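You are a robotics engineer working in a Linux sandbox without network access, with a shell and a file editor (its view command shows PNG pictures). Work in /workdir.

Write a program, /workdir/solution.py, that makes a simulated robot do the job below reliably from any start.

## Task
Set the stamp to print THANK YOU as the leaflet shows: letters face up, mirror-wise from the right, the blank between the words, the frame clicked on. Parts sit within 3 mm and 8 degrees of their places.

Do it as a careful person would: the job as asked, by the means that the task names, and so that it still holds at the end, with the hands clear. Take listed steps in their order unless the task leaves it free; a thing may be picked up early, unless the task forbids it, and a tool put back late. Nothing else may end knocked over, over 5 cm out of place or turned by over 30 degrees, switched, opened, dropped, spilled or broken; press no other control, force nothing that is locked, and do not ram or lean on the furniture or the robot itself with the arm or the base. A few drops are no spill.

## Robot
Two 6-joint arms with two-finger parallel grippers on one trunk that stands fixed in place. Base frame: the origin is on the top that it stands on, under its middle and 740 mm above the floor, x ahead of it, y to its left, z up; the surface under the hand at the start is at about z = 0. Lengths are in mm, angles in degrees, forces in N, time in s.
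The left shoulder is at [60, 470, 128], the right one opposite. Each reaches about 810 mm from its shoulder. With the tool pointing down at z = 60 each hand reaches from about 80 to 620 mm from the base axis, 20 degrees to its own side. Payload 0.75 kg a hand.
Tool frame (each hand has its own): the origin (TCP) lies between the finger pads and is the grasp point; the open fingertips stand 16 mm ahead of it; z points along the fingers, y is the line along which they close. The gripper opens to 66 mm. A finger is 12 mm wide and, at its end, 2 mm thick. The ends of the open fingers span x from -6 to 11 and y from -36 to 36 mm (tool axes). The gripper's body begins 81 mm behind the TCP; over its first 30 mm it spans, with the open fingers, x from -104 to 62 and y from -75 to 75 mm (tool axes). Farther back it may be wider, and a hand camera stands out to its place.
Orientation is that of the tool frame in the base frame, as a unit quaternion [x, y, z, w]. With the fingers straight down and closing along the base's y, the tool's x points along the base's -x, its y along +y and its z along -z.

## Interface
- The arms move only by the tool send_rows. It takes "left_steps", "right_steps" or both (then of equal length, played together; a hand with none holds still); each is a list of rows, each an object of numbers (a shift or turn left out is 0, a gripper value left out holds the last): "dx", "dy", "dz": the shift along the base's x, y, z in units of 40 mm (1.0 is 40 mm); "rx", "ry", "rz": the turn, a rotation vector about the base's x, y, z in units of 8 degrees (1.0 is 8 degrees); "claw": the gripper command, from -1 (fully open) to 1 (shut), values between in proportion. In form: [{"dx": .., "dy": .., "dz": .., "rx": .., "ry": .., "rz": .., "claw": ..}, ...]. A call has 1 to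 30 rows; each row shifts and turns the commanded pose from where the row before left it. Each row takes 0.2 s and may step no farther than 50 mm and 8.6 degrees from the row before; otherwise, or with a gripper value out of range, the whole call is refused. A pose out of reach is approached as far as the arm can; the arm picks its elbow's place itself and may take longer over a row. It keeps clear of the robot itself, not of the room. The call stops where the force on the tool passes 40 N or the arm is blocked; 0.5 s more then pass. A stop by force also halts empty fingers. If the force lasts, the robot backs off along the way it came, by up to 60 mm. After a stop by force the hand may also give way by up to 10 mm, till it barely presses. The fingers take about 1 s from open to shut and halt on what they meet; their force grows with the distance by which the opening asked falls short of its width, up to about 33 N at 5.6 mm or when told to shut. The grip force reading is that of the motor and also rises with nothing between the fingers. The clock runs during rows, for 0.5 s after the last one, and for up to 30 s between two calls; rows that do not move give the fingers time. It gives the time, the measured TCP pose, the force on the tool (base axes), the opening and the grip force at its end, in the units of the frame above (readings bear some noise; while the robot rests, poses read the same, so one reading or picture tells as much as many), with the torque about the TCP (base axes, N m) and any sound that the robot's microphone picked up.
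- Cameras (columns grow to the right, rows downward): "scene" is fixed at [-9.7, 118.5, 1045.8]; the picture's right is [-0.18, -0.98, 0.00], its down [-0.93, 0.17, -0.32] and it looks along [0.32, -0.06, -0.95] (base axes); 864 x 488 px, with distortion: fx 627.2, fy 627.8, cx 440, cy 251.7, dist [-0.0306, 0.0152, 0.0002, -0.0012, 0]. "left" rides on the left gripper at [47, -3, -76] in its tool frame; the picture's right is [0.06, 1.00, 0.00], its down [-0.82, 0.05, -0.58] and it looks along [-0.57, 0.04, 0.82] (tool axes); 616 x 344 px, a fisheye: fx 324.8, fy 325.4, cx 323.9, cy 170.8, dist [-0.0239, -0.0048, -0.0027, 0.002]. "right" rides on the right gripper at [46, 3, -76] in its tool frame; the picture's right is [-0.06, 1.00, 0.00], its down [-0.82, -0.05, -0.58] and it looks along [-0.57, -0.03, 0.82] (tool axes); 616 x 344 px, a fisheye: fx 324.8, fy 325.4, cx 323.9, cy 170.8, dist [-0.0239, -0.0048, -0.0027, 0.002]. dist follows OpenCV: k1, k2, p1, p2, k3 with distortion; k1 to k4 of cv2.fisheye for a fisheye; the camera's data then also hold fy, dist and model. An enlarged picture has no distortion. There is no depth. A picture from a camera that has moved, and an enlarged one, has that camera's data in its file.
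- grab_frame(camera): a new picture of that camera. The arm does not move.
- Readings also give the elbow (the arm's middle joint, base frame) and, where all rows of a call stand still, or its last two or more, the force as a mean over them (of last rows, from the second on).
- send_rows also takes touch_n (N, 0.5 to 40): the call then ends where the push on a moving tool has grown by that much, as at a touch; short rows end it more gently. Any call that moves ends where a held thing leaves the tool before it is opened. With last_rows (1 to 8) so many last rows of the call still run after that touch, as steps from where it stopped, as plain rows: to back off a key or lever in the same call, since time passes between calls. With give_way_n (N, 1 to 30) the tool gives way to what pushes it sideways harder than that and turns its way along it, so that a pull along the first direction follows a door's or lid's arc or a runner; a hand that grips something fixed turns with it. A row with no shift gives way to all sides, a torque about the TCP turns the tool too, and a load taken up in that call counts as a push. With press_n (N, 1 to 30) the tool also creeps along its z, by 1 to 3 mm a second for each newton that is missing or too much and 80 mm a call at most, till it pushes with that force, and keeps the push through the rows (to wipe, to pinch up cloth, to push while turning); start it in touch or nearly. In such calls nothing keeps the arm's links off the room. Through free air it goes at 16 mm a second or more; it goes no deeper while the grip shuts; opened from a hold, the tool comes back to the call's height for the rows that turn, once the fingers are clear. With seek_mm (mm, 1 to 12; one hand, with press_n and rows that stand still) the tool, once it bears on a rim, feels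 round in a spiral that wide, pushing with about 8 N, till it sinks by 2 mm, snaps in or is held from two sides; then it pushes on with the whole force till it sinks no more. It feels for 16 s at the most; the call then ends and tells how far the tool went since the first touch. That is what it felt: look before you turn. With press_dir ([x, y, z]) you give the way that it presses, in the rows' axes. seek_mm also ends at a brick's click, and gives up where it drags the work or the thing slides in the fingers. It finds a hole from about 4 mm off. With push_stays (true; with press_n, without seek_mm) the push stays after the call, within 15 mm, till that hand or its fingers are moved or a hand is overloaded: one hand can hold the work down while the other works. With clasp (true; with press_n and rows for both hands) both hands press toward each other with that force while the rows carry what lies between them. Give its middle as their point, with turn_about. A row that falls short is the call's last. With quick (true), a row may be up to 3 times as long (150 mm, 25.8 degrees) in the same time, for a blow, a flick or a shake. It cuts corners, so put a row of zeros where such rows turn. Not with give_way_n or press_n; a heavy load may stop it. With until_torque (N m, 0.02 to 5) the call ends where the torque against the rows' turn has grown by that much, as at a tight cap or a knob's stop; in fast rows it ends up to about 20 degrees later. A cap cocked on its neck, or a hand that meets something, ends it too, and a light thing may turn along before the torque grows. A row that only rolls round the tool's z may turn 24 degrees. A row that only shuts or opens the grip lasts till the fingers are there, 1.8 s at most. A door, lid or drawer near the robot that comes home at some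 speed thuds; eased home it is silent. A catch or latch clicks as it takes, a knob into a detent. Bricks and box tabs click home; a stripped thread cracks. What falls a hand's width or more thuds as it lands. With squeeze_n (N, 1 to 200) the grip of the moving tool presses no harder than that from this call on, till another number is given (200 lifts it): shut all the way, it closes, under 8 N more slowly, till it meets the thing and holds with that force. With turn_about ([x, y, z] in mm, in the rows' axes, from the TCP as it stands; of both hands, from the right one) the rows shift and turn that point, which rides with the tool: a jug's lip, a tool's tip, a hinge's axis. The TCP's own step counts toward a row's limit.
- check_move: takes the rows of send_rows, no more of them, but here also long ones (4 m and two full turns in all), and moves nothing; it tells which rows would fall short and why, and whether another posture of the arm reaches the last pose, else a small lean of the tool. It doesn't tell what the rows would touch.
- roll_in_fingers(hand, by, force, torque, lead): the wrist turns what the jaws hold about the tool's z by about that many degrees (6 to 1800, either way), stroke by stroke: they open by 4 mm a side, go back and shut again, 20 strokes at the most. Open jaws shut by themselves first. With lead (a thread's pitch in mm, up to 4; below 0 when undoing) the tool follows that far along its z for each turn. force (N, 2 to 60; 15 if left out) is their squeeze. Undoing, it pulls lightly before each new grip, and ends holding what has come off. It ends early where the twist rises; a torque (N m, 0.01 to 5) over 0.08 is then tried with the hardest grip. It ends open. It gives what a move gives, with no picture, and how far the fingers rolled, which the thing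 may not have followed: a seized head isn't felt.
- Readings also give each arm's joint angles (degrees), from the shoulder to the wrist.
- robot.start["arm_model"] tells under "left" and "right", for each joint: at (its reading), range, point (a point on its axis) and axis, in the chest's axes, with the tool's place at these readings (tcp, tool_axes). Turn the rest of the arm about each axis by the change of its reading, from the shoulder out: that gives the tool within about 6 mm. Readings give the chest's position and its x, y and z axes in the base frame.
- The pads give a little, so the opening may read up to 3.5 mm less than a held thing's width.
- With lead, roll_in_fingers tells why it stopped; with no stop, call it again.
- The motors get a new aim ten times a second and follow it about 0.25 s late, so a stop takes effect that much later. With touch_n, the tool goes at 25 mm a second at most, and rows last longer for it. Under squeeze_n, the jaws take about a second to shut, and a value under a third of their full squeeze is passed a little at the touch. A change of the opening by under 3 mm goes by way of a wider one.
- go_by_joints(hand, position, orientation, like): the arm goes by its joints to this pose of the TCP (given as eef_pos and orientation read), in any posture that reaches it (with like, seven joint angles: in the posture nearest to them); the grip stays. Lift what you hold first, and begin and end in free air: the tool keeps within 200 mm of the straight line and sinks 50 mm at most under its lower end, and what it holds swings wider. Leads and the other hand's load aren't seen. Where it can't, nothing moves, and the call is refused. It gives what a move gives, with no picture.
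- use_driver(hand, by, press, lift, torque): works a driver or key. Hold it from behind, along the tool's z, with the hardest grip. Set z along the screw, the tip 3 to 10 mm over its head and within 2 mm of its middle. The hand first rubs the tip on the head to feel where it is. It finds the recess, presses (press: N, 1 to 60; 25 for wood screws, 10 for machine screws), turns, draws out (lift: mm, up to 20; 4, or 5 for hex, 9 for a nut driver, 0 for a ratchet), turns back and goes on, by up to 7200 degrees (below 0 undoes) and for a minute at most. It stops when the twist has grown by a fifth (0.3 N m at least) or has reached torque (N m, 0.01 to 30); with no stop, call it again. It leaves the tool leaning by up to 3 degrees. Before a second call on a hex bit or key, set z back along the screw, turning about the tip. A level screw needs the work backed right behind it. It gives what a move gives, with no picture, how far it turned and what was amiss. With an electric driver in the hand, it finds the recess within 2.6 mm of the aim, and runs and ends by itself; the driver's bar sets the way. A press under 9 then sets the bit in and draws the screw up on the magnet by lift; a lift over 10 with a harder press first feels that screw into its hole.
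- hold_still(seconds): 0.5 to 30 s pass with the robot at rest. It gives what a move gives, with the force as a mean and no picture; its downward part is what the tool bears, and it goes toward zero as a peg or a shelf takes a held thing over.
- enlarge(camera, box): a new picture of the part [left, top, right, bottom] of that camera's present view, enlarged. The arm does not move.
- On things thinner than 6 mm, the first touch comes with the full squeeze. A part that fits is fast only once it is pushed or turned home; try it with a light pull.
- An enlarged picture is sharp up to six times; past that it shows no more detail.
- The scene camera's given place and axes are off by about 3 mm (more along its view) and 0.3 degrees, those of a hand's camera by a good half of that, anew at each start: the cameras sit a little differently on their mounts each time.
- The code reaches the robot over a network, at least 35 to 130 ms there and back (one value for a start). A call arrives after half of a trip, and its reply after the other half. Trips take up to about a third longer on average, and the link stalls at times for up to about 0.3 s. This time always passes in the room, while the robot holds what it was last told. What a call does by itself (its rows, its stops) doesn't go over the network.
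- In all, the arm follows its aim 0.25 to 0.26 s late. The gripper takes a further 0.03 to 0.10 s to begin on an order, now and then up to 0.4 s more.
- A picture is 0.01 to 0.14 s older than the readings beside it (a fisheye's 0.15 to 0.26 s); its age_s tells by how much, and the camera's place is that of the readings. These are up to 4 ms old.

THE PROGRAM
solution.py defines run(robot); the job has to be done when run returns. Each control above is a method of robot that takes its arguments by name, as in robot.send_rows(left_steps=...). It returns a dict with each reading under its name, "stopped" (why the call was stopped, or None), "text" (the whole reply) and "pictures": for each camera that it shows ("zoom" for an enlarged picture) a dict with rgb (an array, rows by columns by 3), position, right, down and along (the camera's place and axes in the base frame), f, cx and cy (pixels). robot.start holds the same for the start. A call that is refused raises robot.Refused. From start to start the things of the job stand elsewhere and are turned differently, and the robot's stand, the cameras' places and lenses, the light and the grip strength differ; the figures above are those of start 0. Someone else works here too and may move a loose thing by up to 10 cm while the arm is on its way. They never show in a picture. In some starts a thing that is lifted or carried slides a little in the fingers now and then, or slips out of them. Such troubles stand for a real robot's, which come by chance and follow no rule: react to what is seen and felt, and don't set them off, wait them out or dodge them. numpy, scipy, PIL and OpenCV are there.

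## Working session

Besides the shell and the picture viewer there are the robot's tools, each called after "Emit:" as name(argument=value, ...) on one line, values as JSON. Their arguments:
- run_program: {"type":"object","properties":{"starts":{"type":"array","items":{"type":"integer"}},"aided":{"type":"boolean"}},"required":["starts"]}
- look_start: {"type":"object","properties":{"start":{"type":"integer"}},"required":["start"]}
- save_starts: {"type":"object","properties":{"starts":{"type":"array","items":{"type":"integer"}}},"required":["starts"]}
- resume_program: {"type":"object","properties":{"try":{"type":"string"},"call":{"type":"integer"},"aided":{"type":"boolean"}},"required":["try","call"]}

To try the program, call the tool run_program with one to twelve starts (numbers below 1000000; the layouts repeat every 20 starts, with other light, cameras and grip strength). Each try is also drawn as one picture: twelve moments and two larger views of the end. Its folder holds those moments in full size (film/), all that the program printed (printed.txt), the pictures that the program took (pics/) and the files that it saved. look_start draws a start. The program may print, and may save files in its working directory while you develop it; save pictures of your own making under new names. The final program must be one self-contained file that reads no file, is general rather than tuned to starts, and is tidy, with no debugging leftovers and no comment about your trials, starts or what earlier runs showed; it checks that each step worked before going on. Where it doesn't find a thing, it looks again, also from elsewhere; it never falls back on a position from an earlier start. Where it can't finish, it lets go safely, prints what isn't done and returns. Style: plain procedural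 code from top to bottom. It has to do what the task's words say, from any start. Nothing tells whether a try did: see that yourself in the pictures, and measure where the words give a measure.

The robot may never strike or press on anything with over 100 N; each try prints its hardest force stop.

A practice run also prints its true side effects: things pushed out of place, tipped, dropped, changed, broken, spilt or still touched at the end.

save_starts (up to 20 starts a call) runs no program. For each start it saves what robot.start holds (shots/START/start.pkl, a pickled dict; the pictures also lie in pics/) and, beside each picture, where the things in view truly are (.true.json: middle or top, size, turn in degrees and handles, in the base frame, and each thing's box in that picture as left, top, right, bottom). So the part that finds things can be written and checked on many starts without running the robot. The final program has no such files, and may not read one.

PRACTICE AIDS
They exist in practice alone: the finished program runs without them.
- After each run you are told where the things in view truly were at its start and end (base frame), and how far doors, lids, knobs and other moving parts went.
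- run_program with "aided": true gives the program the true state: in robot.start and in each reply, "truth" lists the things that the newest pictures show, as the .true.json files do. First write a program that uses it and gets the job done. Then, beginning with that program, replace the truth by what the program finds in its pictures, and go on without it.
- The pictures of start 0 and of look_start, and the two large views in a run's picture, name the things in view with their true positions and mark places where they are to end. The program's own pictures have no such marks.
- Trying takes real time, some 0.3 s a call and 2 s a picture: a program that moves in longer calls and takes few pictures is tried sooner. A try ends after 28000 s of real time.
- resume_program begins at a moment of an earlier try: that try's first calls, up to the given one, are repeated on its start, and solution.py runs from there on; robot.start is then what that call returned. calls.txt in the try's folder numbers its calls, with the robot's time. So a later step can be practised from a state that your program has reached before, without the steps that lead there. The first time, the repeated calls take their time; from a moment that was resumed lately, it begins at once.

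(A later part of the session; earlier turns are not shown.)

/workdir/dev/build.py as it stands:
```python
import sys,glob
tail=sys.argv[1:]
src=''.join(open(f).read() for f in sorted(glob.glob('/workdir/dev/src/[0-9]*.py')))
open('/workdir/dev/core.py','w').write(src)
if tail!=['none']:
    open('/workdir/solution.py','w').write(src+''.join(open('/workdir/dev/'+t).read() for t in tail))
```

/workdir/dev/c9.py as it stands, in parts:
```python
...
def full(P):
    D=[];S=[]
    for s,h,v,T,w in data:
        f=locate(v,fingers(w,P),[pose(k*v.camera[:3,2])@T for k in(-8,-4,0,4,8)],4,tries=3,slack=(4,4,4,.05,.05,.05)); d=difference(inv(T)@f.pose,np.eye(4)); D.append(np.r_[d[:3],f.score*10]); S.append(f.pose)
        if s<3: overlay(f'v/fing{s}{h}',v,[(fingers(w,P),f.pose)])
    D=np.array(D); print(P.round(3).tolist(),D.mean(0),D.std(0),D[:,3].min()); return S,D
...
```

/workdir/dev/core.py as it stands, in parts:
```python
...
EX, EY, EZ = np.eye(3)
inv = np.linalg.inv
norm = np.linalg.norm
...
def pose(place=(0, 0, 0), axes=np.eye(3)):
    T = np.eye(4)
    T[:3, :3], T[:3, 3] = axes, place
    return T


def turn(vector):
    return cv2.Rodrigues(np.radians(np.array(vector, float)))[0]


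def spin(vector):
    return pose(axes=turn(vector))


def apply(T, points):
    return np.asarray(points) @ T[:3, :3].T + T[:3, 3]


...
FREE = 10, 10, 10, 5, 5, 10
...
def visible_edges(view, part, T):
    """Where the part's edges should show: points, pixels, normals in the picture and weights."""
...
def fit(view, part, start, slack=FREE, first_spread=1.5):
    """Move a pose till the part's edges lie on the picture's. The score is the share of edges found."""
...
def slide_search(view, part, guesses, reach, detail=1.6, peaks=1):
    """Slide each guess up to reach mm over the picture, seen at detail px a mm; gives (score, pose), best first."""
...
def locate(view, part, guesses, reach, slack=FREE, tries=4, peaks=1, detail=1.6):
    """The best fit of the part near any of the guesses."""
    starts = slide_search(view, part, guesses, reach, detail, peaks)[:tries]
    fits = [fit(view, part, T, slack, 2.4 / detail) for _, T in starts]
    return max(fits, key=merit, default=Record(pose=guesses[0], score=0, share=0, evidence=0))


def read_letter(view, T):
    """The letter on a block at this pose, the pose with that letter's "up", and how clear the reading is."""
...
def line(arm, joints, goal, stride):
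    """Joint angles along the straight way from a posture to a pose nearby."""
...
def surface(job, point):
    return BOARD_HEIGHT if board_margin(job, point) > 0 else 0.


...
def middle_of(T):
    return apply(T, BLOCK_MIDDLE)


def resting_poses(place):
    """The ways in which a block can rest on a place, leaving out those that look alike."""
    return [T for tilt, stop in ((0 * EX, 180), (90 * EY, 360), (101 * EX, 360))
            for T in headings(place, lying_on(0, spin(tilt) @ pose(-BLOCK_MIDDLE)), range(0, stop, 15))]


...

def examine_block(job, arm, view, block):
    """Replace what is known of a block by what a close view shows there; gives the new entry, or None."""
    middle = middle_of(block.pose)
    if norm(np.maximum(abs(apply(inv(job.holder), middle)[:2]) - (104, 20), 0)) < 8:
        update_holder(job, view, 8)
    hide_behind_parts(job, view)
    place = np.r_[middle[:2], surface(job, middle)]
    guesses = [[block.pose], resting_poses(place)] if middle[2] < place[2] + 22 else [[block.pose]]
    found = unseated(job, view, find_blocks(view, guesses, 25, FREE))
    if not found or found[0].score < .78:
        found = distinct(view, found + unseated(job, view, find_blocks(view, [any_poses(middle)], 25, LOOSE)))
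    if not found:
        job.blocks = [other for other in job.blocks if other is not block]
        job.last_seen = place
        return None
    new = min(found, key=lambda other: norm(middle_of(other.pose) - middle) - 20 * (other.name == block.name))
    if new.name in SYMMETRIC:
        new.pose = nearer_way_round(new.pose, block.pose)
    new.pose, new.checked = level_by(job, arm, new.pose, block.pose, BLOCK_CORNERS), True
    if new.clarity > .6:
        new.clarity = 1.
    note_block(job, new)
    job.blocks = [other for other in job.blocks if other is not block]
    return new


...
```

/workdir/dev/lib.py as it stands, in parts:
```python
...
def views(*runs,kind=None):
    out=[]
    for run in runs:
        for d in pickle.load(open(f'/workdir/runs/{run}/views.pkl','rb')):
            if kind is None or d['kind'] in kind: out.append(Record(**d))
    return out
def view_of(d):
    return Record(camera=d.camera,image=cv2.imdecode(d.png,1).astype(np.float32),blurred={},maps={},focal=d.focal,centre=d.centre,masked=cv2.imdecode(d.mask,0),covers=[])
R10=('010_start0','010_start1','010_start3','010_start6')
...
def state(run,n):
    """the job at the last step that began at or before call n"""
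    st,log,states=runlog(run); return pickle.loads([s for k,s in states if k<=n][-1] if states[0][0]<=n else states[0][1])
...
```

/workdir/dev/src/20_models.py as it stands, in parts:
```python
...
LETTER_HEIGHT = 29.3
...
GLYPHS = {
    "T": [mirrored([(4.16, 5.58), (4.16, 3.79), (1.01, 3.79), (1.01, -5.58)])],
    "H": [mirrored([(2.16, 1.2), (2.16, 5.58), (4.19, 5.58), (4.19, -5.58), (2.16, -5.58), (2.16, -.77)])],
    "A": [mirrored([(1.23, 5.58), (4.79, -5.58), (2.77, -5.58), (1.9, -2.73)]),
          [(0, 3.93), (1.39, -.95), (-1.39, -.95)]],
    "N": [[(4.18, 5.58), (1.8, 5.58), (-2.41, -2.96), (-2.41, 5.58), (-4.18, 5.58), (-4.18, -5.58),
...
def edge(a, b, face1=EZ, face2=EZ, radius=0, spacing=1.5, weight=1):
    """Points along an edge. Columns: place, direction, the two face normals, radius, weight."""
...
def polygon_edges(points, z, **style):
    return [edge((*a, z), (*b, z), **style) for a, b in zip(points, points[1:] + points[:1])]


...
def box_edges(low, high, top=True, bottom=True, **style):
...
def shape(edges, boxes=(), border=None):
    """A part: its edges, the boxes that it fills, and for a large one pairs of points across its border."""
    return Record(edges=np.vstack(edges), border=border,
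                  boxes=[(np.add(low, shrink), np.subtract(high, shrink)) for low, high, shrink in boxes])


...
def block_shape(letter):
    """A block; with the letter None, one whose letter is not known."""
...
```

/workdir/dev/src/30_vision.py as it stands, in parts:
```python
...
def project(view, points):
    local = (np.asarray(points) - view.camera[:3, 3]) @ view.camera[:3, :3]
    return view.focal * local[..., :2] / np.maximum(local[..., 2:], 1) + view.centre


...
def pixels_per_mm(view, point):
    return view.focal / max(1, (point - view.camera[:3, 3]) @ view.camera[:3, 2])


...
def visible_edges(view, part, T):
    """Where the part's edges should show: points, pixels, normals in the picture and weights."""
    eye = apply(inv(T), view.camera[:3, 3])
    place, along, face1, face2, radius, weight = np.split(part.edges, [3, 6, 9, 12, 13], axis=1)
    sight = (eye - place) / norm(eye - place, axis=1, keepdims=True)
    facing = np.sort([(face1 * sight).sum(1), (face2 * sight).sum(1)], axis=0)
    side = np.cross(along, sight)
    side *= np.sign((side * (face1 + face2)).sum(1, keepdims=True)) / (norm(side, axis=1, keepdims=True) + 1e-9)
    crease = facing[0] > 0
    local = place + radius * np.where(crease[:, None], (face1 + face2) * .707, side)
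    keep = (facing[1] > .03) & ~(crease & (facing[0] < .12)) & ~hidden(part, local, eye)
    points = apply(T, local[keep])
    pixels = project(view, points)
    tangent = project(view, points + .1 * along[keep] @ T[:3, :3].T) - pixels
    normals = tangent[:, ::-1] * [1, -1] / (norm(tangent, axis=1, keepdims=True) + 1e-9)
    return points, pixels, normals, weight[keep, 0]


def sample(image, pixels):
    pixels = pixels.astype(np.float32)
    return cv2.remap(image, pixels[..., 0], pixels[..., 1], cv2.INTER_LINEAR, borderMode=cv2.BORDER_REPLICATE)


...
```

View /workdir/v/a.png

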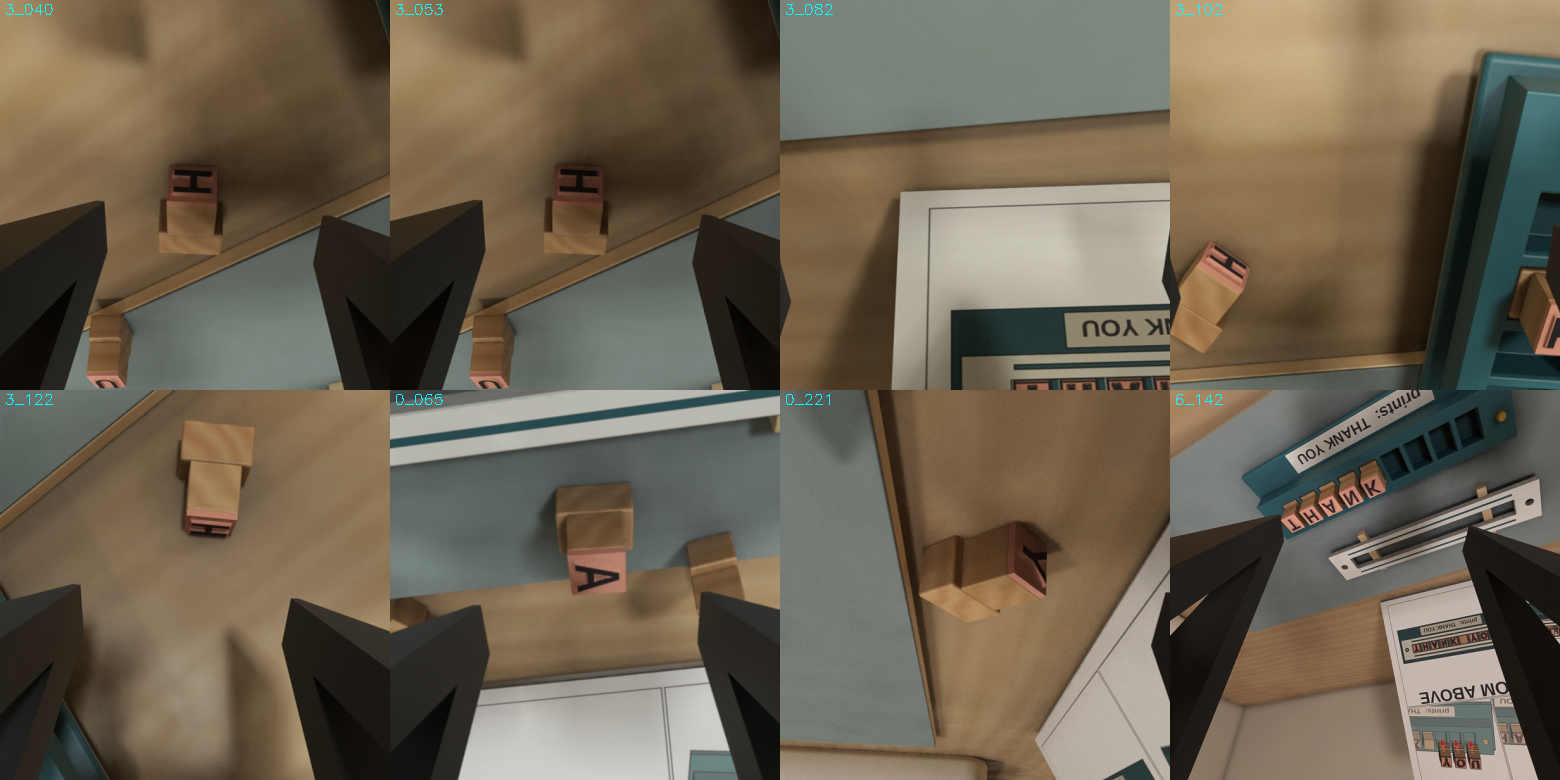

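```bash
cd /workdir/dev; cat > h1.py <<'EOF'
from lib import *
np.set_printoptions(precision=1,suppress=True,linewidth=200)
ims=[]
for run,n in (('010_start3',40),('010_start0',65),('010_start0',221),('010_start3',122)):
    d=[d for d in views(run) if d.n==n][0]; job=state(run,n); v=view_of(d)
    middle=middle_of(d.pose0); place=np.r_[middle[:2],surface(job,middle)]; print(run,n,middle,place)
    for dz in (0,-9):
        hits=slide_search(v,block_shape(None),resting_poses(place+dz*EZ),25,1.1,2)[:5]
        for sc,T in hits:
            f=fit(v,block_shape(None),T,FREE,2); f2=fit(v,block_shape(None),f.pose,FREE,1.5); name,T2,cl=read_letter(v,f2.pose)
            print('  dz',dz,'%.2f'%sc,middle_of(T),T[:3,2],'fit %.2f %.2f'%(f.score,f2.score),middle_of(f2.pose),f2.pose[:3,2],name,round(cl,2))
            if T is hits[0][1]:
                im=v.image.astype(np.uint8).copy(); P,px,nn,w=visible_edges(v,block_shape(None),f2.pose)
                for u in px: cv2.circle(im,(int(u[0]*16),int(u[1]*16)),14,(0,255,0),-1,cv2.LINE_AA,4)
                c=px.mean(0).astype(int).clip(130,486); ims.append(cv2.resize(im[c[1]-130:c[1]+130,c[0]-130:c[0]+130,::-1],(390,390)))
cv2.imwrite('/workdir/v/a.png',np.vstack([np.hstack(ims[0::2]),np.hstack(ims[1::2])]))
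EOF
python h1.py
```

```text
010_start3 40 [182.1 -39.5  16. ] [182.1 -39.5   0. ]
  dz 0 0.38 [192.  -51.3   7.2] [-0.7  0.7  0. ] fit 0.71 0.71 [193.1 -52.6   7.2] [-0.7  0.7 -0.1] H 0.73
  dz 0 0.35 [194.5 -53.6  14. ] [0. 0. 1.] fit 0.27 0.38 [193.  -51.6  15.4] [-0.  0.  1.] blank 0.89
  dz 0 0.31 [194.5 -53.6  10. ] [-0.7  0.7 -0.2] fit 0.42 0.49 [187.2 -46.5  18.6] [-0.7  0.7 -0.2] T 0.3
  dz 0 0.30 [190.8 -50.2  10. ] [ 0.7 -0.7 -0.2] fit 0.40 0.39 [189.7 -49.1  12.7] [ 0.7 -0.7 -0.2] None 0
  dz 0 0.28 [185.1 -44.9  10. ] [-0.7  0.7 -0.2] fit 0.41 0.38 [186.8 -46.6   8.9] [-0.7  0.7 -0.2] None 0
  dz -9 0.39 [200.8 -61.   -1.8] [-0.7  0.7  0. ] fit 0.78 0.78 [192.8 -52.3   7.9] [-0.7  0.7  0. ] H 0.67
  dz -9 0.34 [202.2 -62.3   5. ] [0. 0. 1.] fit 0.39 0.39 [195.1 -55.4  11.9] [0. 0. 1.] None 0
  dz -9 0.31 [203.5 -63.6   1. ] [-0.7  0.7 -0.2] fit 0.36 0.36 [199.6 -59.2   4.8] [-0.7  0.7 -0.2] None 0
  dz -9 0.30 [198.2 -58.6   1. ] [ 0.7 -0.7 -0.2] fit 0.37 0.38 [191.2 -50.5  11. ] [ 0.7 -0.7 -0.2] None 0
  dz -9 0.30 [202.4 -53.4  -1.8] [-0.7 -0.7  0. ] fit 0.38 0.38 [205.3 -56.7  -4.8] [-0.7 -0.7  0. ] None 0
010_start0 65 [433.8 -14.7  23. ] [433.8 -14.7   9. ]
  dz 0 0.55 [431.  -11.7  23. ] [0. 0. 1.] fit 0.67 0.66 [433.8 -12.2  20.1] [-0.  0.  1.] None 0
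  dz 0 0.44 [431.  -11.7  23. ] [0. 0. 1.] fit 0.66 0.67 [433.8 -12.2  20. ] [-0.  0.  1.] None 0
  dz 0 0.42 [438.7 -11.6  16.2] [1. 0. 0.] fit 0.56 0.57 [443.4 -12.7   9.9] [ 1.  -0.1  0.1] None 0
  dz 0 0.39 [416.2 -14.1  19. ] [-1.   0.  -0.2] fit 0.49 0.37 [418.  -13.3  18.7] [-1.  -0.  -0.3] None 0
  dz 0 0.37 [437.3 -13.3  19. ] [ 1.  -0.  -0.2] fit 0.29 0.26 [443.7 -14.8  11.7] [ 1.   0.1 -0.2] None 0
  dz -9 0.58 [439.6 -12.5  14. ] [0. 0. 1.] fit 0.69 0.66 [433.9 -12.2  20. ] [-0.  0.  1.] None 0
  dz -9 0.48 [446.8 -12.4   7.2] [1. 0. 0.] fit 0.55 0.57 [443.4 -12.7   9.9] [ 1.  -0.1  0.1] None 0
  dz -9 0.47 [438.5 -12.4  14. ] [0. 0. 1.] fit 0.69 0.67 [433.9 -12.2  20. ] [-0.  0.  1.] None 0
  dz -9 0.40 [440.8 -12.7  14. ] [0. 0. 1.] fit 0.39 0.39 [442.5 -13.7  12.7] [-0. -0.  1.] A 1.0
  dz -9 0.39 [445.2 -15.1  10. ] [-1.   0.  -0.2] fit 0.31 0.32 [442.7 -14.6  11.6] [-1.  -0.1 -0.2] blank 0.65
010_start0 221 [483.  -87.4   7. ] [483.  -87.4   0. ]
  dz 0 0.42 [ 458.3 -157.    10. ] [-0.3  0.9 -0.2] fit 0.22 0.27 [ 460.  -157.3    7.6] [-0.1  1.  -0.2] blank 1
  dz 0 0.41 [459.9 -58.9  10. ] [-0.3  0.9 -0.2] fit 0.22 0.23 [459.2 -55.6   8.5] [-0.1  1.  -0.2] blank 1
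  dz 0 0.39 [472.5 -53.3  10. ] [ 0.  -1.  -0.2] fit 0.18 0.18 [471.1 -59.3   5.5] [ 0.  -1.  -0.2] None 0
  dz 0 0.38 [484.3 -68.8   7.2] [0.7 0.7 0. ] fit 0.73 0.73 [484.4 -82.3   0.3] [0.8 0.6 0. ] None 0
  dz 0 0.36 [461.3 -46.4  14. ] [0. 0. 1.] fit 0.16 0.17 [460.9 -47.8  12.6] [0.1 0.  1. ] blank 1
  dz -9 0.40 [458.  -78.6   1. ] [-0.3  0.9 -0.2] fit 0.21 0.22 [457.9 -74.    1.4] [-0.2  1.  -0.2] blank 1
  dz -9 0.39 [ 456.7 -179.4    1. ] [-0.3  0.9 -0.2] fit 0.25 0.25 [ 458.5 -178.6    0.3] [-0.2  1.  -0.2] blank 0.97
  dz -9 0.37 [485.4 -85.2  -1.8] [0.7 0.7 0. ] fit 0.73 0.73 [484.4 -82.3   0.3] [0.8 0.6 0. ] None 0
  dz -9 0.36 [483.7 -85.4  -1.8] [0.9 0.5 0. ] fit 0.73 0.73 [484.4 -82.3   0.3] [0.8 0.6 0. ] None 0
  dz -9 0.36 [471.2 -69.2   1. ] [ 0.  -1.  -0.2] fit 0.28 0.23 [471.2 -70.3  -0.5] [ 0.  -1.  -0.2] None 0
010_start3 122 [182.1 -39.5  16. ] [182.1 -39.5   0. ]
  dz 0 0.50 [190.7 -55.7   7.2] [-0.7  0.7  0. ] fit 0.70 0.70 [190.4 -55.    8.1] [-0.7  0.7 -0. ] H 0.81
  dz 0 0.42 [184.2 -48.8  14. ] [0. 0. 1.] fit 0.51 0.52 [185.4 -50.3   5.7] [-0.  0.  1.] blank 1
  dz 0 0.40 [189.3 -54.4  10. ] [-0.7  0.7 -0.2] fit 0.49 0.49 [189.7 -55.3   6.7] [-0.7  0.7 -0.2] None 0
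  dz 0 0.40 [190.7 -55.7  14. ] [0. 0. 1.] fit 0.38 0.40 [189.3 -55.5  14.2] [-0.1  0.   1. ] blank 1
  dz 0 0.40 [188.8 -56.5  14. ] [0. 0. 1.] fit 0.37 0.44 [190.7 -56.   11.4] [-0.   0.1  1. ] blank 1
  dz -9 0.45 [193.6 -60.   -1.8] [-0.7  0.7  0. ] fit 0.81 0.81 [192.4 -58.8   1. ] [-0.7  0.7 -0. ] None 0
  dz -9 0.42 [186.5 -51.3   5. ] [0. 0. 1.] fit 0.47 0.48 [186.6 -52.7  -1. ] [ 0. -0.  1.] blank 1
  dz -9 0.41 [193.5 -58.6   1. ] [-0.7  0.7 -0.2] fit 0.57 0.56 [193.  -59.6  -2.7] [-0.7  0.7 -0.2] None 0
  dz -9 0.40 [186.5 -51.3   5. ] [0. 0. 1.] fit 0.30 0.30 [186.5 -51.2   2.7] [0. 0. 1.] blank 1
  dz -9 0.38 [191.4 -59.5   5. ] [0. 0. 1.] fit 0.36 0.44 [190.7 -56.1  11.2] [-0.   0.1  1. ] blank 1
```

View /workdir/v/a.png

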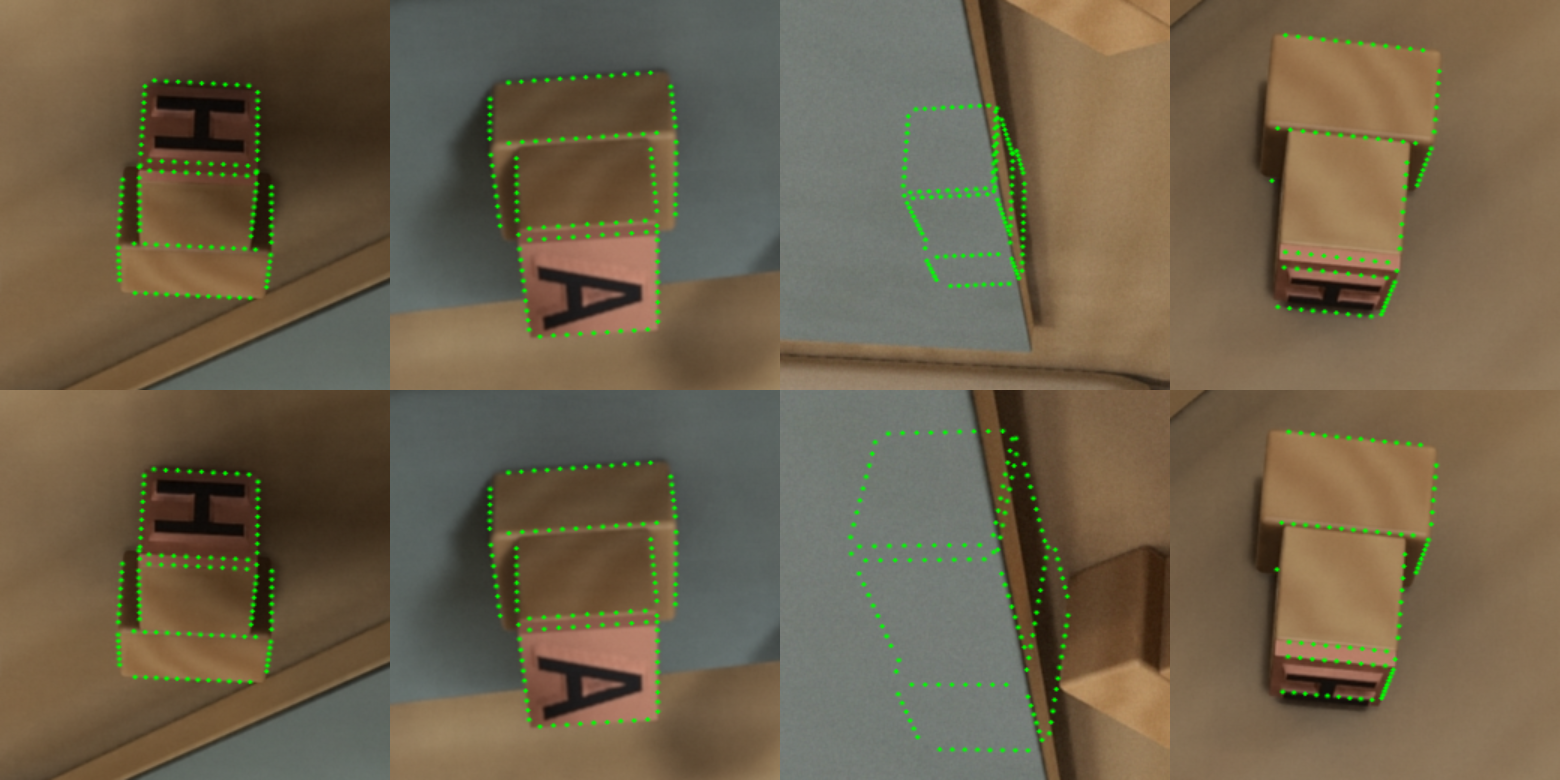

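```bash
cd /workdir; sed -i 's/    crease = facing\[0\] > 0$/    crease = facing[0] > .03/' dev/src/30_vision.py; python dev/build.py none; cd dev; cat > h2.py <<'EOF'
from lib import *
np.set_printoptions(precision=1,suppress=True,linewidth=200)
ims=[]
for run,n in (('010_start3',40),('010_start0',65),('010_start0',221),('010_start3',122),('010_start0',255),('010_start6',147)):
    d=[d for d in views(run) if d.n==n][0]; job=state(run,n); v=view_of(d)
    middle=middle_of(d.pose0); place=np.r_[middle[:2],surface(job,middle)]
    f=max((fit(v,block_shape(None),T,FREE,2) for sc,T in slide_search(v,block_shape(None),resting_poses(place),25,1.1,2)[:6]),key=merit); T=f.pose
    sight = apply(inv(T), v.camera[:3, 3]) - LETTER_HEIGHT * EZ; sight /= norm(sight)
    x, y = np.meshgrid(*[np.arange(-37, 38) / 5] * 2)
    face = apply(T, np.dstack([x, y, np.full(x.shape, LETTER_HEIGHT)])); patch = sample(v.image, project(v, face))
    ims.append(cv2.resize(patch.astype(np.uint8)[:,:,::-1],(250,250)))
    print(run,n,'%.2f'%f.score,middle_of(T),'sight',sight,'dark/light',np.percentile(patch[16:-16,16:-16,0],(8,92)))
    for wall in (1,.5,0):
      ranking=[]
      for letter, yaw in product(GLYPHS, range(0, 360, 180)):
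        stencil = np.zeros((59, 59), np.uint8)
        for depth in (1.1,.55,0):
            outlines = [line @ turn(yaw * EZ)[:2, :2].T + depth * sight[:2] / sight[2] for line in GLYPHS[letter]]
            stencil = np.maximum(stencil,cv2.fillPoly(stencil * 0, [np.int32(16 * (5 * line + 29)) for line in outlines], 255*(wall if depth else 1), 8, 4))
        stencil = cv2.GaussianBlur(-stencil.astype(np.float32), (0, 0), .8 + 3 / (pixels_per_mm(v,T[:3,3])*sight[2]))
        ranking.append((round(float(cv2.matchTemplate(patch[...,0].copy(), stencil, cv2.TM_CCOEFF_NORMED).max()),2), letter, yaw))
      print('   ',wall,sorted(ranking)[::-1][:3])
cv2.imwrite('/workdir/v/a.png',np.hstack(ims))
EOF
python h2.py
```

```text
010_start3 40 0.71 [193.  -52.5   7.2] sight [-0.7  0.   0.7] dark/light [13.2 77.2]
    1 [(0.72, 'H', 180), (0.72, 'H', 0), (0.59, 'N', 180)]
    0.5 [(0.79, 'H', 180), (0.79, 'H', 0), (0.62, 'N', 180)]
    0 [(0.87, 'H', 180), (0.87, 'H', 0), (0.66, 'N', 180)]
010_start0 65 0.67 [433.8 -12.2  20.1] sight [-0.7  0.   0.7] dark/light [ 29.  180.2]
    1 [(0.8, 'A', 0), (0.79, 'Y', 180), (0.58, 'T', 180)]
    0.5 [(0.88, 'A', 0), (0.76, 'Y', 180), (0.57, 'T', 180)]
    0 [(0.93, 'A', 0), (0.7, 'Y', 180), (0.52, 'T', 180)]
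010_start0 221 0.73 [484.4 -82.2   0.4] sight [-0.5  0.7  0.5] dark/light [15.4 86.8]
    1 [(0.42, 'K', 0), (0.4, 'Y', 180), (0.38, 'T', 180)]
    0.5 [(0.48, 'Y', 180), (0.4, 'T', 180), (0.35, 'K', 0)]
    0 [(0.66, 'Y', 180), (0.45, 'T', 180), (0.44, 'K', 0)]
010_start3 122 0.61 [190.4 -54.9   8.2] sight [-0.9 -0.1  0.3] dark/light [ 20.7 103. ]
    1 [(0.74, 'H', 180), (0.74, 'H', 0), (0.62, 'Y', 180)]
    0.5 [(0.59, 'Y', 180), (0.59, 'H', 180), (0.58, 'H', 0)]
    0 [(0.61, 'H', 180), (0.6, 'H', 0), (0.53, 'T', 180)]
010_start0 255 0.78 [ 138.  -211.     5.6] sight [-0.7 -0.1  0.7] dark/light [ 25.9 211.3]
    1 [(0.57, 'Y', 180), (0.48, 'T', 180), (0.44, 'L', 0)]
    0.5 [(0.54, 'Y', 180), (0.47, 'T', 180), (0.41, 'L', 0)]
    0 [(0.67, 'Y', 180), (0.5, 'T', 180), (0.44, 'A', 0)]
010_start6 147 0.77 [ 343.6 -235.5   21.1] sight [0.9 0.2 0.3] dark/light [ 41.3 178.3]
    1 [(0.58, 'T', 180), (0.54, 'L', 0), (0.45, 'Y', 180)]
    0.5 [(0.72, 'L', 0), (0.59, 'T', 180), (0.43, 'Y', 180)]
    0 [(0.82, 'L', 0), (0.54, 'U', 0), (0.49, 'T', 180)]
```

View /workdir/v/a.png

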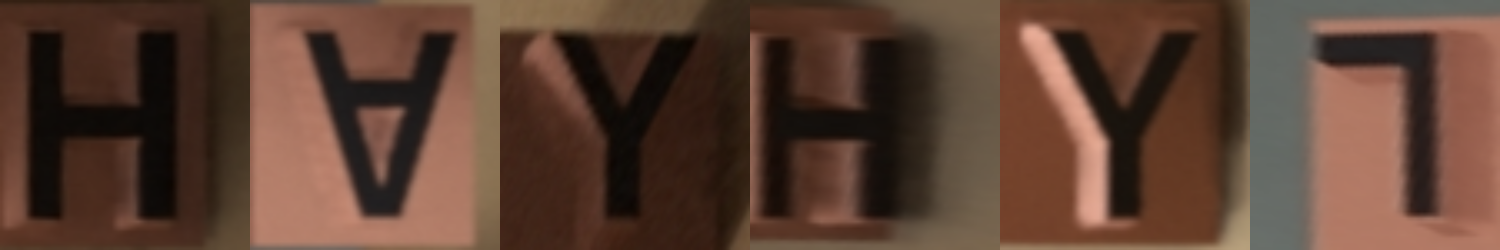

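```bash
cd /workdir/dev; cat > h3.py <<'EOF'
from lib import *
np.set_printoptions(precision=1,suppress=True,linewidth=200)
ims=[]
b=block_shape('blank'); low=Record(edges=b.edges[b.edges[:,2]<24],boxes=b.boxes)
for run,n in (('010_start0',205),('010_start0',224),('010_start3',127),('010_start0',257),('010_start6',147)):
    d=[d for d in views(run) if d.n==n][0]; v=view_of(d)
    T=locate(v,low,[d.pose],8).pose; f=fit(v,low,T,FREE,1); T=f.pose
    eye=apply(inv(T),v.camera[:3,3]); s=np.sign(eye[0]); print(n,'%.2f'%f.score,eye)
    y,z=np.meshgrid(np.arange(-150,150)/12,np.arange(12*33,-12*2,-1)/12)
    im=sample(v.image,project(v,apply(T,np.dstack([np.full(y.shape,7.2*s),y,z]))))
    im=np.clip(im*230/np.percentile(im,99),0,255).astype(np.uint8)[:,:,::-1].copy()
    for k in range(0,33):
        cv2.line(im,(0,12*(33-k)),(30 if k%5==0 else 12,12*(33-k)),(0,255,0),1); cv2.line(im,(145,12*(33-k)),(155 if k%5==0 else 148,12*(33-k)),(0,255,0),1)
    ims.append(im)
cv2.imwrite('/workdir/v/a.png',np.hstack(ims))
EOF
python h3.py; cat dimfit.py | head -60
```

```text
205 0.76 [-159.6  -10.2   26.3]
224 0.80 [-140.7   10.5  -42.5]
127 0.67 [-105.6    2.9  143. ]
257 0.76 [108.1   3.7 140.1]
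147 0.69 [149.7  39.   78.6]
import sys; sys.path.insert(0,'dev'); from util import *; from vis0 import *
def dimfit(data,build,P,free,sig=(.6,.5,.4,.3,.2,.2,.15,.15),verbose=True):
    P=dict(P); Ts=[d[1] for d in data]
    for sg in sig:
        n=len(free); Hh=np.eye(n)*.3; bb=np.zeros(n); sc=[]
        for i,d in enumerate(data):
            pic=d[0]; kw=d[2] if len(d)>2 else {}
            M=build(P,**kw); alt=[build({**P,k:P[k]+.01},**kw) for k in free]
            Ts[i],s,m=fit(pic,M,Ts[i],sigmas=(sg,sg)); sc.append(s)
            m=match(pic,M,Ts[i],sg); A=jac(pic,m,Ts[i][:3,3]); eye=apply(inv(Ts[i]),pic['cam'][:3,3])
            Bm=np.array([((project(pic,apply(Ts[i],outline(a['edges'],eye)[0][m['idx']]))-m['uv'])*m['nrm']).sum(1)/.01 if len(a['edges'])==len(M['edges']) else 0*m['off'] for a in alt]).T
            w=m['w']/(1+(m['off']/m['s'])**2)**2
            AW=A.T*w; S=np.linalg.solve(AW@A+1e-6*np.eye(6),AW@np.c_[Bm,m['off']]); Rr=np.c_[Bm,m['off']]-A@S
            Hh+=(Rr[:,:n].T*w)@Rr[:,:n]; bb+=(Rr[:,:n].T*w)@Rr[:,n]
        x=np.linalg.solve(Hh,bb)
        for k,v in zip(free,x): P[k]+=v
    print({k:round(float(P[k]),2) for k in free},np.round(sc,2)); return P,Ts
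if __name__=='__main__':
    data=pickle.load(open('/tmp/hd.pkl','rb'))
    data=[d for i,d in enumerate(data) if i not in (4,7,9,11,12,14,15,16,17)]
    P=dict(HP); P.update(y0=-42,y1=25.5)
    for f,T in (('runs/002_start3/pics/007_zoom.png',pose(rz(170),[243,44,34.5])@pose(p=(-2.5,10,0))),('runs/003_start4/pics/001_zoom.png',pose(rz(-90),[290,-22.4,34.5])),('runs/003_start4/pics/002_zoom.png',pose(rz(-90),[290,-22.4,34.5]))):
        pic=prep(loadpic(f)); T,s,m=fit(pic,holder(P),T); print(s,T[:3,3]); data.append((pic,T))
    P,Ts=dimfit(data,holder,P,['pitch','pw','pl','bw','step','ll','l0','l1','y0','y1','L','th','lz'],sig=(1,1,.7,.5,.4,.3,.2,.2,.15,.15))
    print([T[:3,3] for T in Ts[-3:]])
    pic=data[-3][0]; T,s,m=fit(pic,holder(P),Ts[-3],sigmas=(.2,)); a=draw(pic,m)
    log=pickle.load(open('runs/004_start4/log.pkl','rb'))
    L=[e[3] for e in log if e[0]=='pic' and e[2]=='L']
    bd=[]
    for p,T0 in ((L[0],pose(rz(94),[340,-235,9])),(L[1],pose(rz(94),[340,-235,9])),(loadpic('runs/002_start3/pics/011_zoom.png'),pose(rz(-99),[277,223,9])),(loadpic('runs/002_start3/pics/009_zoom.png'),pose(rz(52+90)@rotv([0,90,0]),[192,-54,7])@pose(p=(0,0,-14.5))),(loadpic('runs/002_start3/pics/008_zoom.png'),pose(rz(-52),[453,-3,9]))):
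        pic=prep(p); best=[]
        for dx in range(-12,13,3):
            for dy in range(-12,13,3):
                T=T0.copy(); T[:2,3]+=dx,dy
                T,s,m=fit(pic,block(),T,sigmas=(1.5,1.2,1,.7,.4,.3),prior=(10,10,5,5,5,10)); best.append((s,T))
        s,T=max(best,key=lambda x:x[0]); print(s,T[:3,3]); bd.append((pic,T))
    P,Ts=dimfit(bd,block,BP,['fy','fz','hx','hy','px','py','pz','rf','rh'],sig=(.4,.3,.2,.2,.15,.15,.1,.1))
    ims=[]
    for (pic,_),T in zip(bd,Ts):
        T,s,m=fit(pic,block(P),T,sigmas=(.1,)); im=draw(pic,m); u=project(pic,apply(T,[0,0,14])).astype(int); im=np.pad(im,((200,200),(200,200),(0,0))); ims.append(im[u[1]+30:u[1]+370,u[0]+70:u[0]+330])
    save('a',np.vstack([np.pad(a,((0,0),(0,1300-864),(0,0))),np.hstack(ims)]))
```

View /workdir/v/a.png

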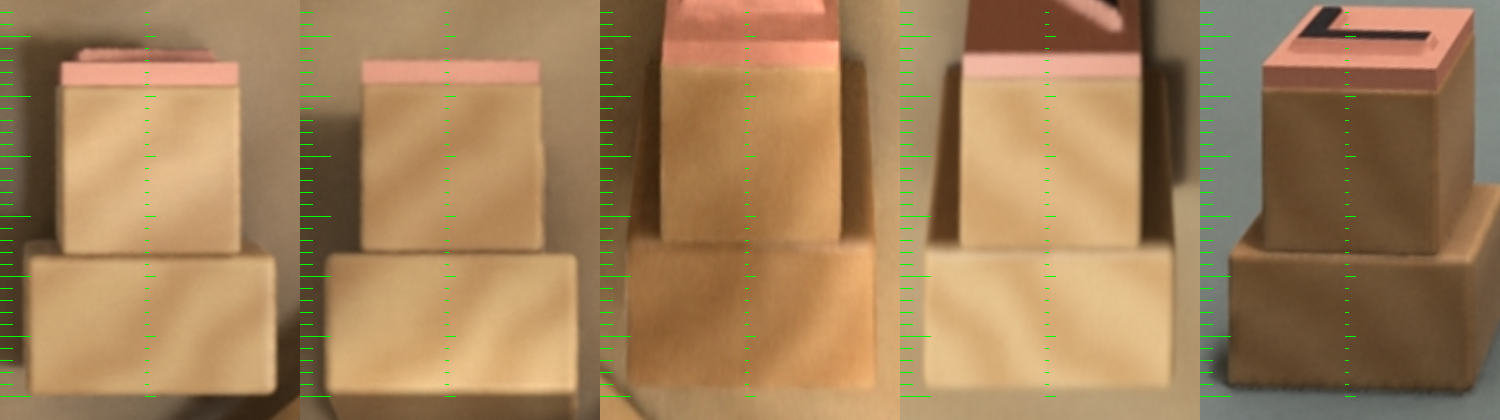

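```bash
cd /workdir/dev; cat > h4.py <<'EOF'
from lib import *
np.set_printoptions(precision=2,suppress=True,linewidth=200)
def build(P,letter):
    foot, head = ((-P['fx'], -P['fy'], 0), (P['fx'], P['fy'], P['fz'])), ((-P['hx'], -P['hy'], P['fz']), (P['hx'], P['hy'], P['hz']))
    pad = (-P['px'], -P['py'], P['hz']), (P['px'], P['py'], P['pz'])
    edges = box_edges(*foot, radius=P['rf']) + box_edges(*head, top=letter == "blank", bottom=False, radius=P['rh'])
    boxes = [(*foot, .42*P['rf']), ((-P['hx'], -P['hy'], 0), head[1], .42*P['rh'])]
    if letter != "blank":
        edges += box_edges(*pad, bottom=False)
        for out, across in ((EX, EY), (-EX, EY), (EY, EX), (-EY, EX)):
            middle, half = out * pad[1] + pad[0][2] * EZ, across * pad[1]
            edges.append(edge(middle - half, middle + half, out, out))
        boxes.append(((*pad[0][:2], 25), pad[1], .05))
    for outline in GLYPHS.get(letter, []):
        edges += polygon_edges([(x*P['g'],y*P['g']) for x,y in outline], P['lz'])
    return shape(edges, boxes)
P=dict(fx=7.2,fy=10.6,fz=11.9,hx=7.2,hy=7.55,hz=26.3,px=6.88,py=7.36,pz=28.15,lz=29.3,rf=1.1,rh=.8,g=1)
data=[]
for d in views(*R10,kind=['examine_block']):
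    if d.pose is None or d.name is None and d.run!='010_start0': continue
    v=view_of(d); name=d.name or 'Y'; f=max((locate(v,build(P,name),[T],6) for T in (d.pose,d.pose@spin(180*EZ))),key=merit)
    if f.score>.68: data.append([v,name,f.pose])
data=data[::2]; print(len(data))
def total(P,keep=False):
    parts={n:build(P,n) for n in {d[1] for d in data}}; F=[fit(v,parts[n],T,FREE,.5) for v,n,T in data]
    if keep:
        for d,f in zip(data,F): d[2]=f.pose
    return np.mean([f.score for f in F])
best=total(P,True); print(best)
for step in (.25,.15,.1):
    for k in ('rf','rh','fz','hz','pz','lz','fx','hx','hy','px','py','g'):
        h=step*(.1 if k=='g' else 1.5 if k[0]=='r' else 1); a,b=total({**P,k:P[k]-h}),total({**P,k:P[k]+h}); c=a+b-2*best
        x=np.clip(.5*(a-b)/c,-1,1) if c<0 else np.sign(b-a); P[k]+=x*h; best=total(P,True)
    print(round(best,3),{k:round(float(v),2) for k,v in P.items()},flush=True)
EOF
time python h4.py
```

```text
28
0.8120927283090008
0.837 {'fx': 7.12, 'fy': 10.6, 'fz': 11.65, 'hx': 7.19, 'hy': 7.5, 'hz': 26.29, 'px': 6.88, 'py': 7.38, 'pz': 28.17, 'lz': 29.27, 'rf': 1.48, 'rh': 0.83, 'g': 1.0}
0.839 {'fx': 7.06, 'fy': 10.6, 'fz': 11.61, 'hx': 7.23, 'hy': 7.51, 'hz': 26.36, 'px': 6.87, 'py': 7.37, 'pz': 28.17, 'lz': 29.28, 'rf': 1.36, 'rh': 0.97, 'g': 1.0}
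0.839 {'fx': 7.11, 'fy': 10.6, 'fz': 11.59, 'hx': 7.26, 'hy': 7.52, 'hz': 26.34, 'px': 6.87, 'py': 7.37, 'pz': 28.17, 'lz': 29.26, 'rf': 1.36, 'rh': 1.01, 'g': 1.0}
real	0m39.741s
user	0m38.600s
sys	0m1.311s
```

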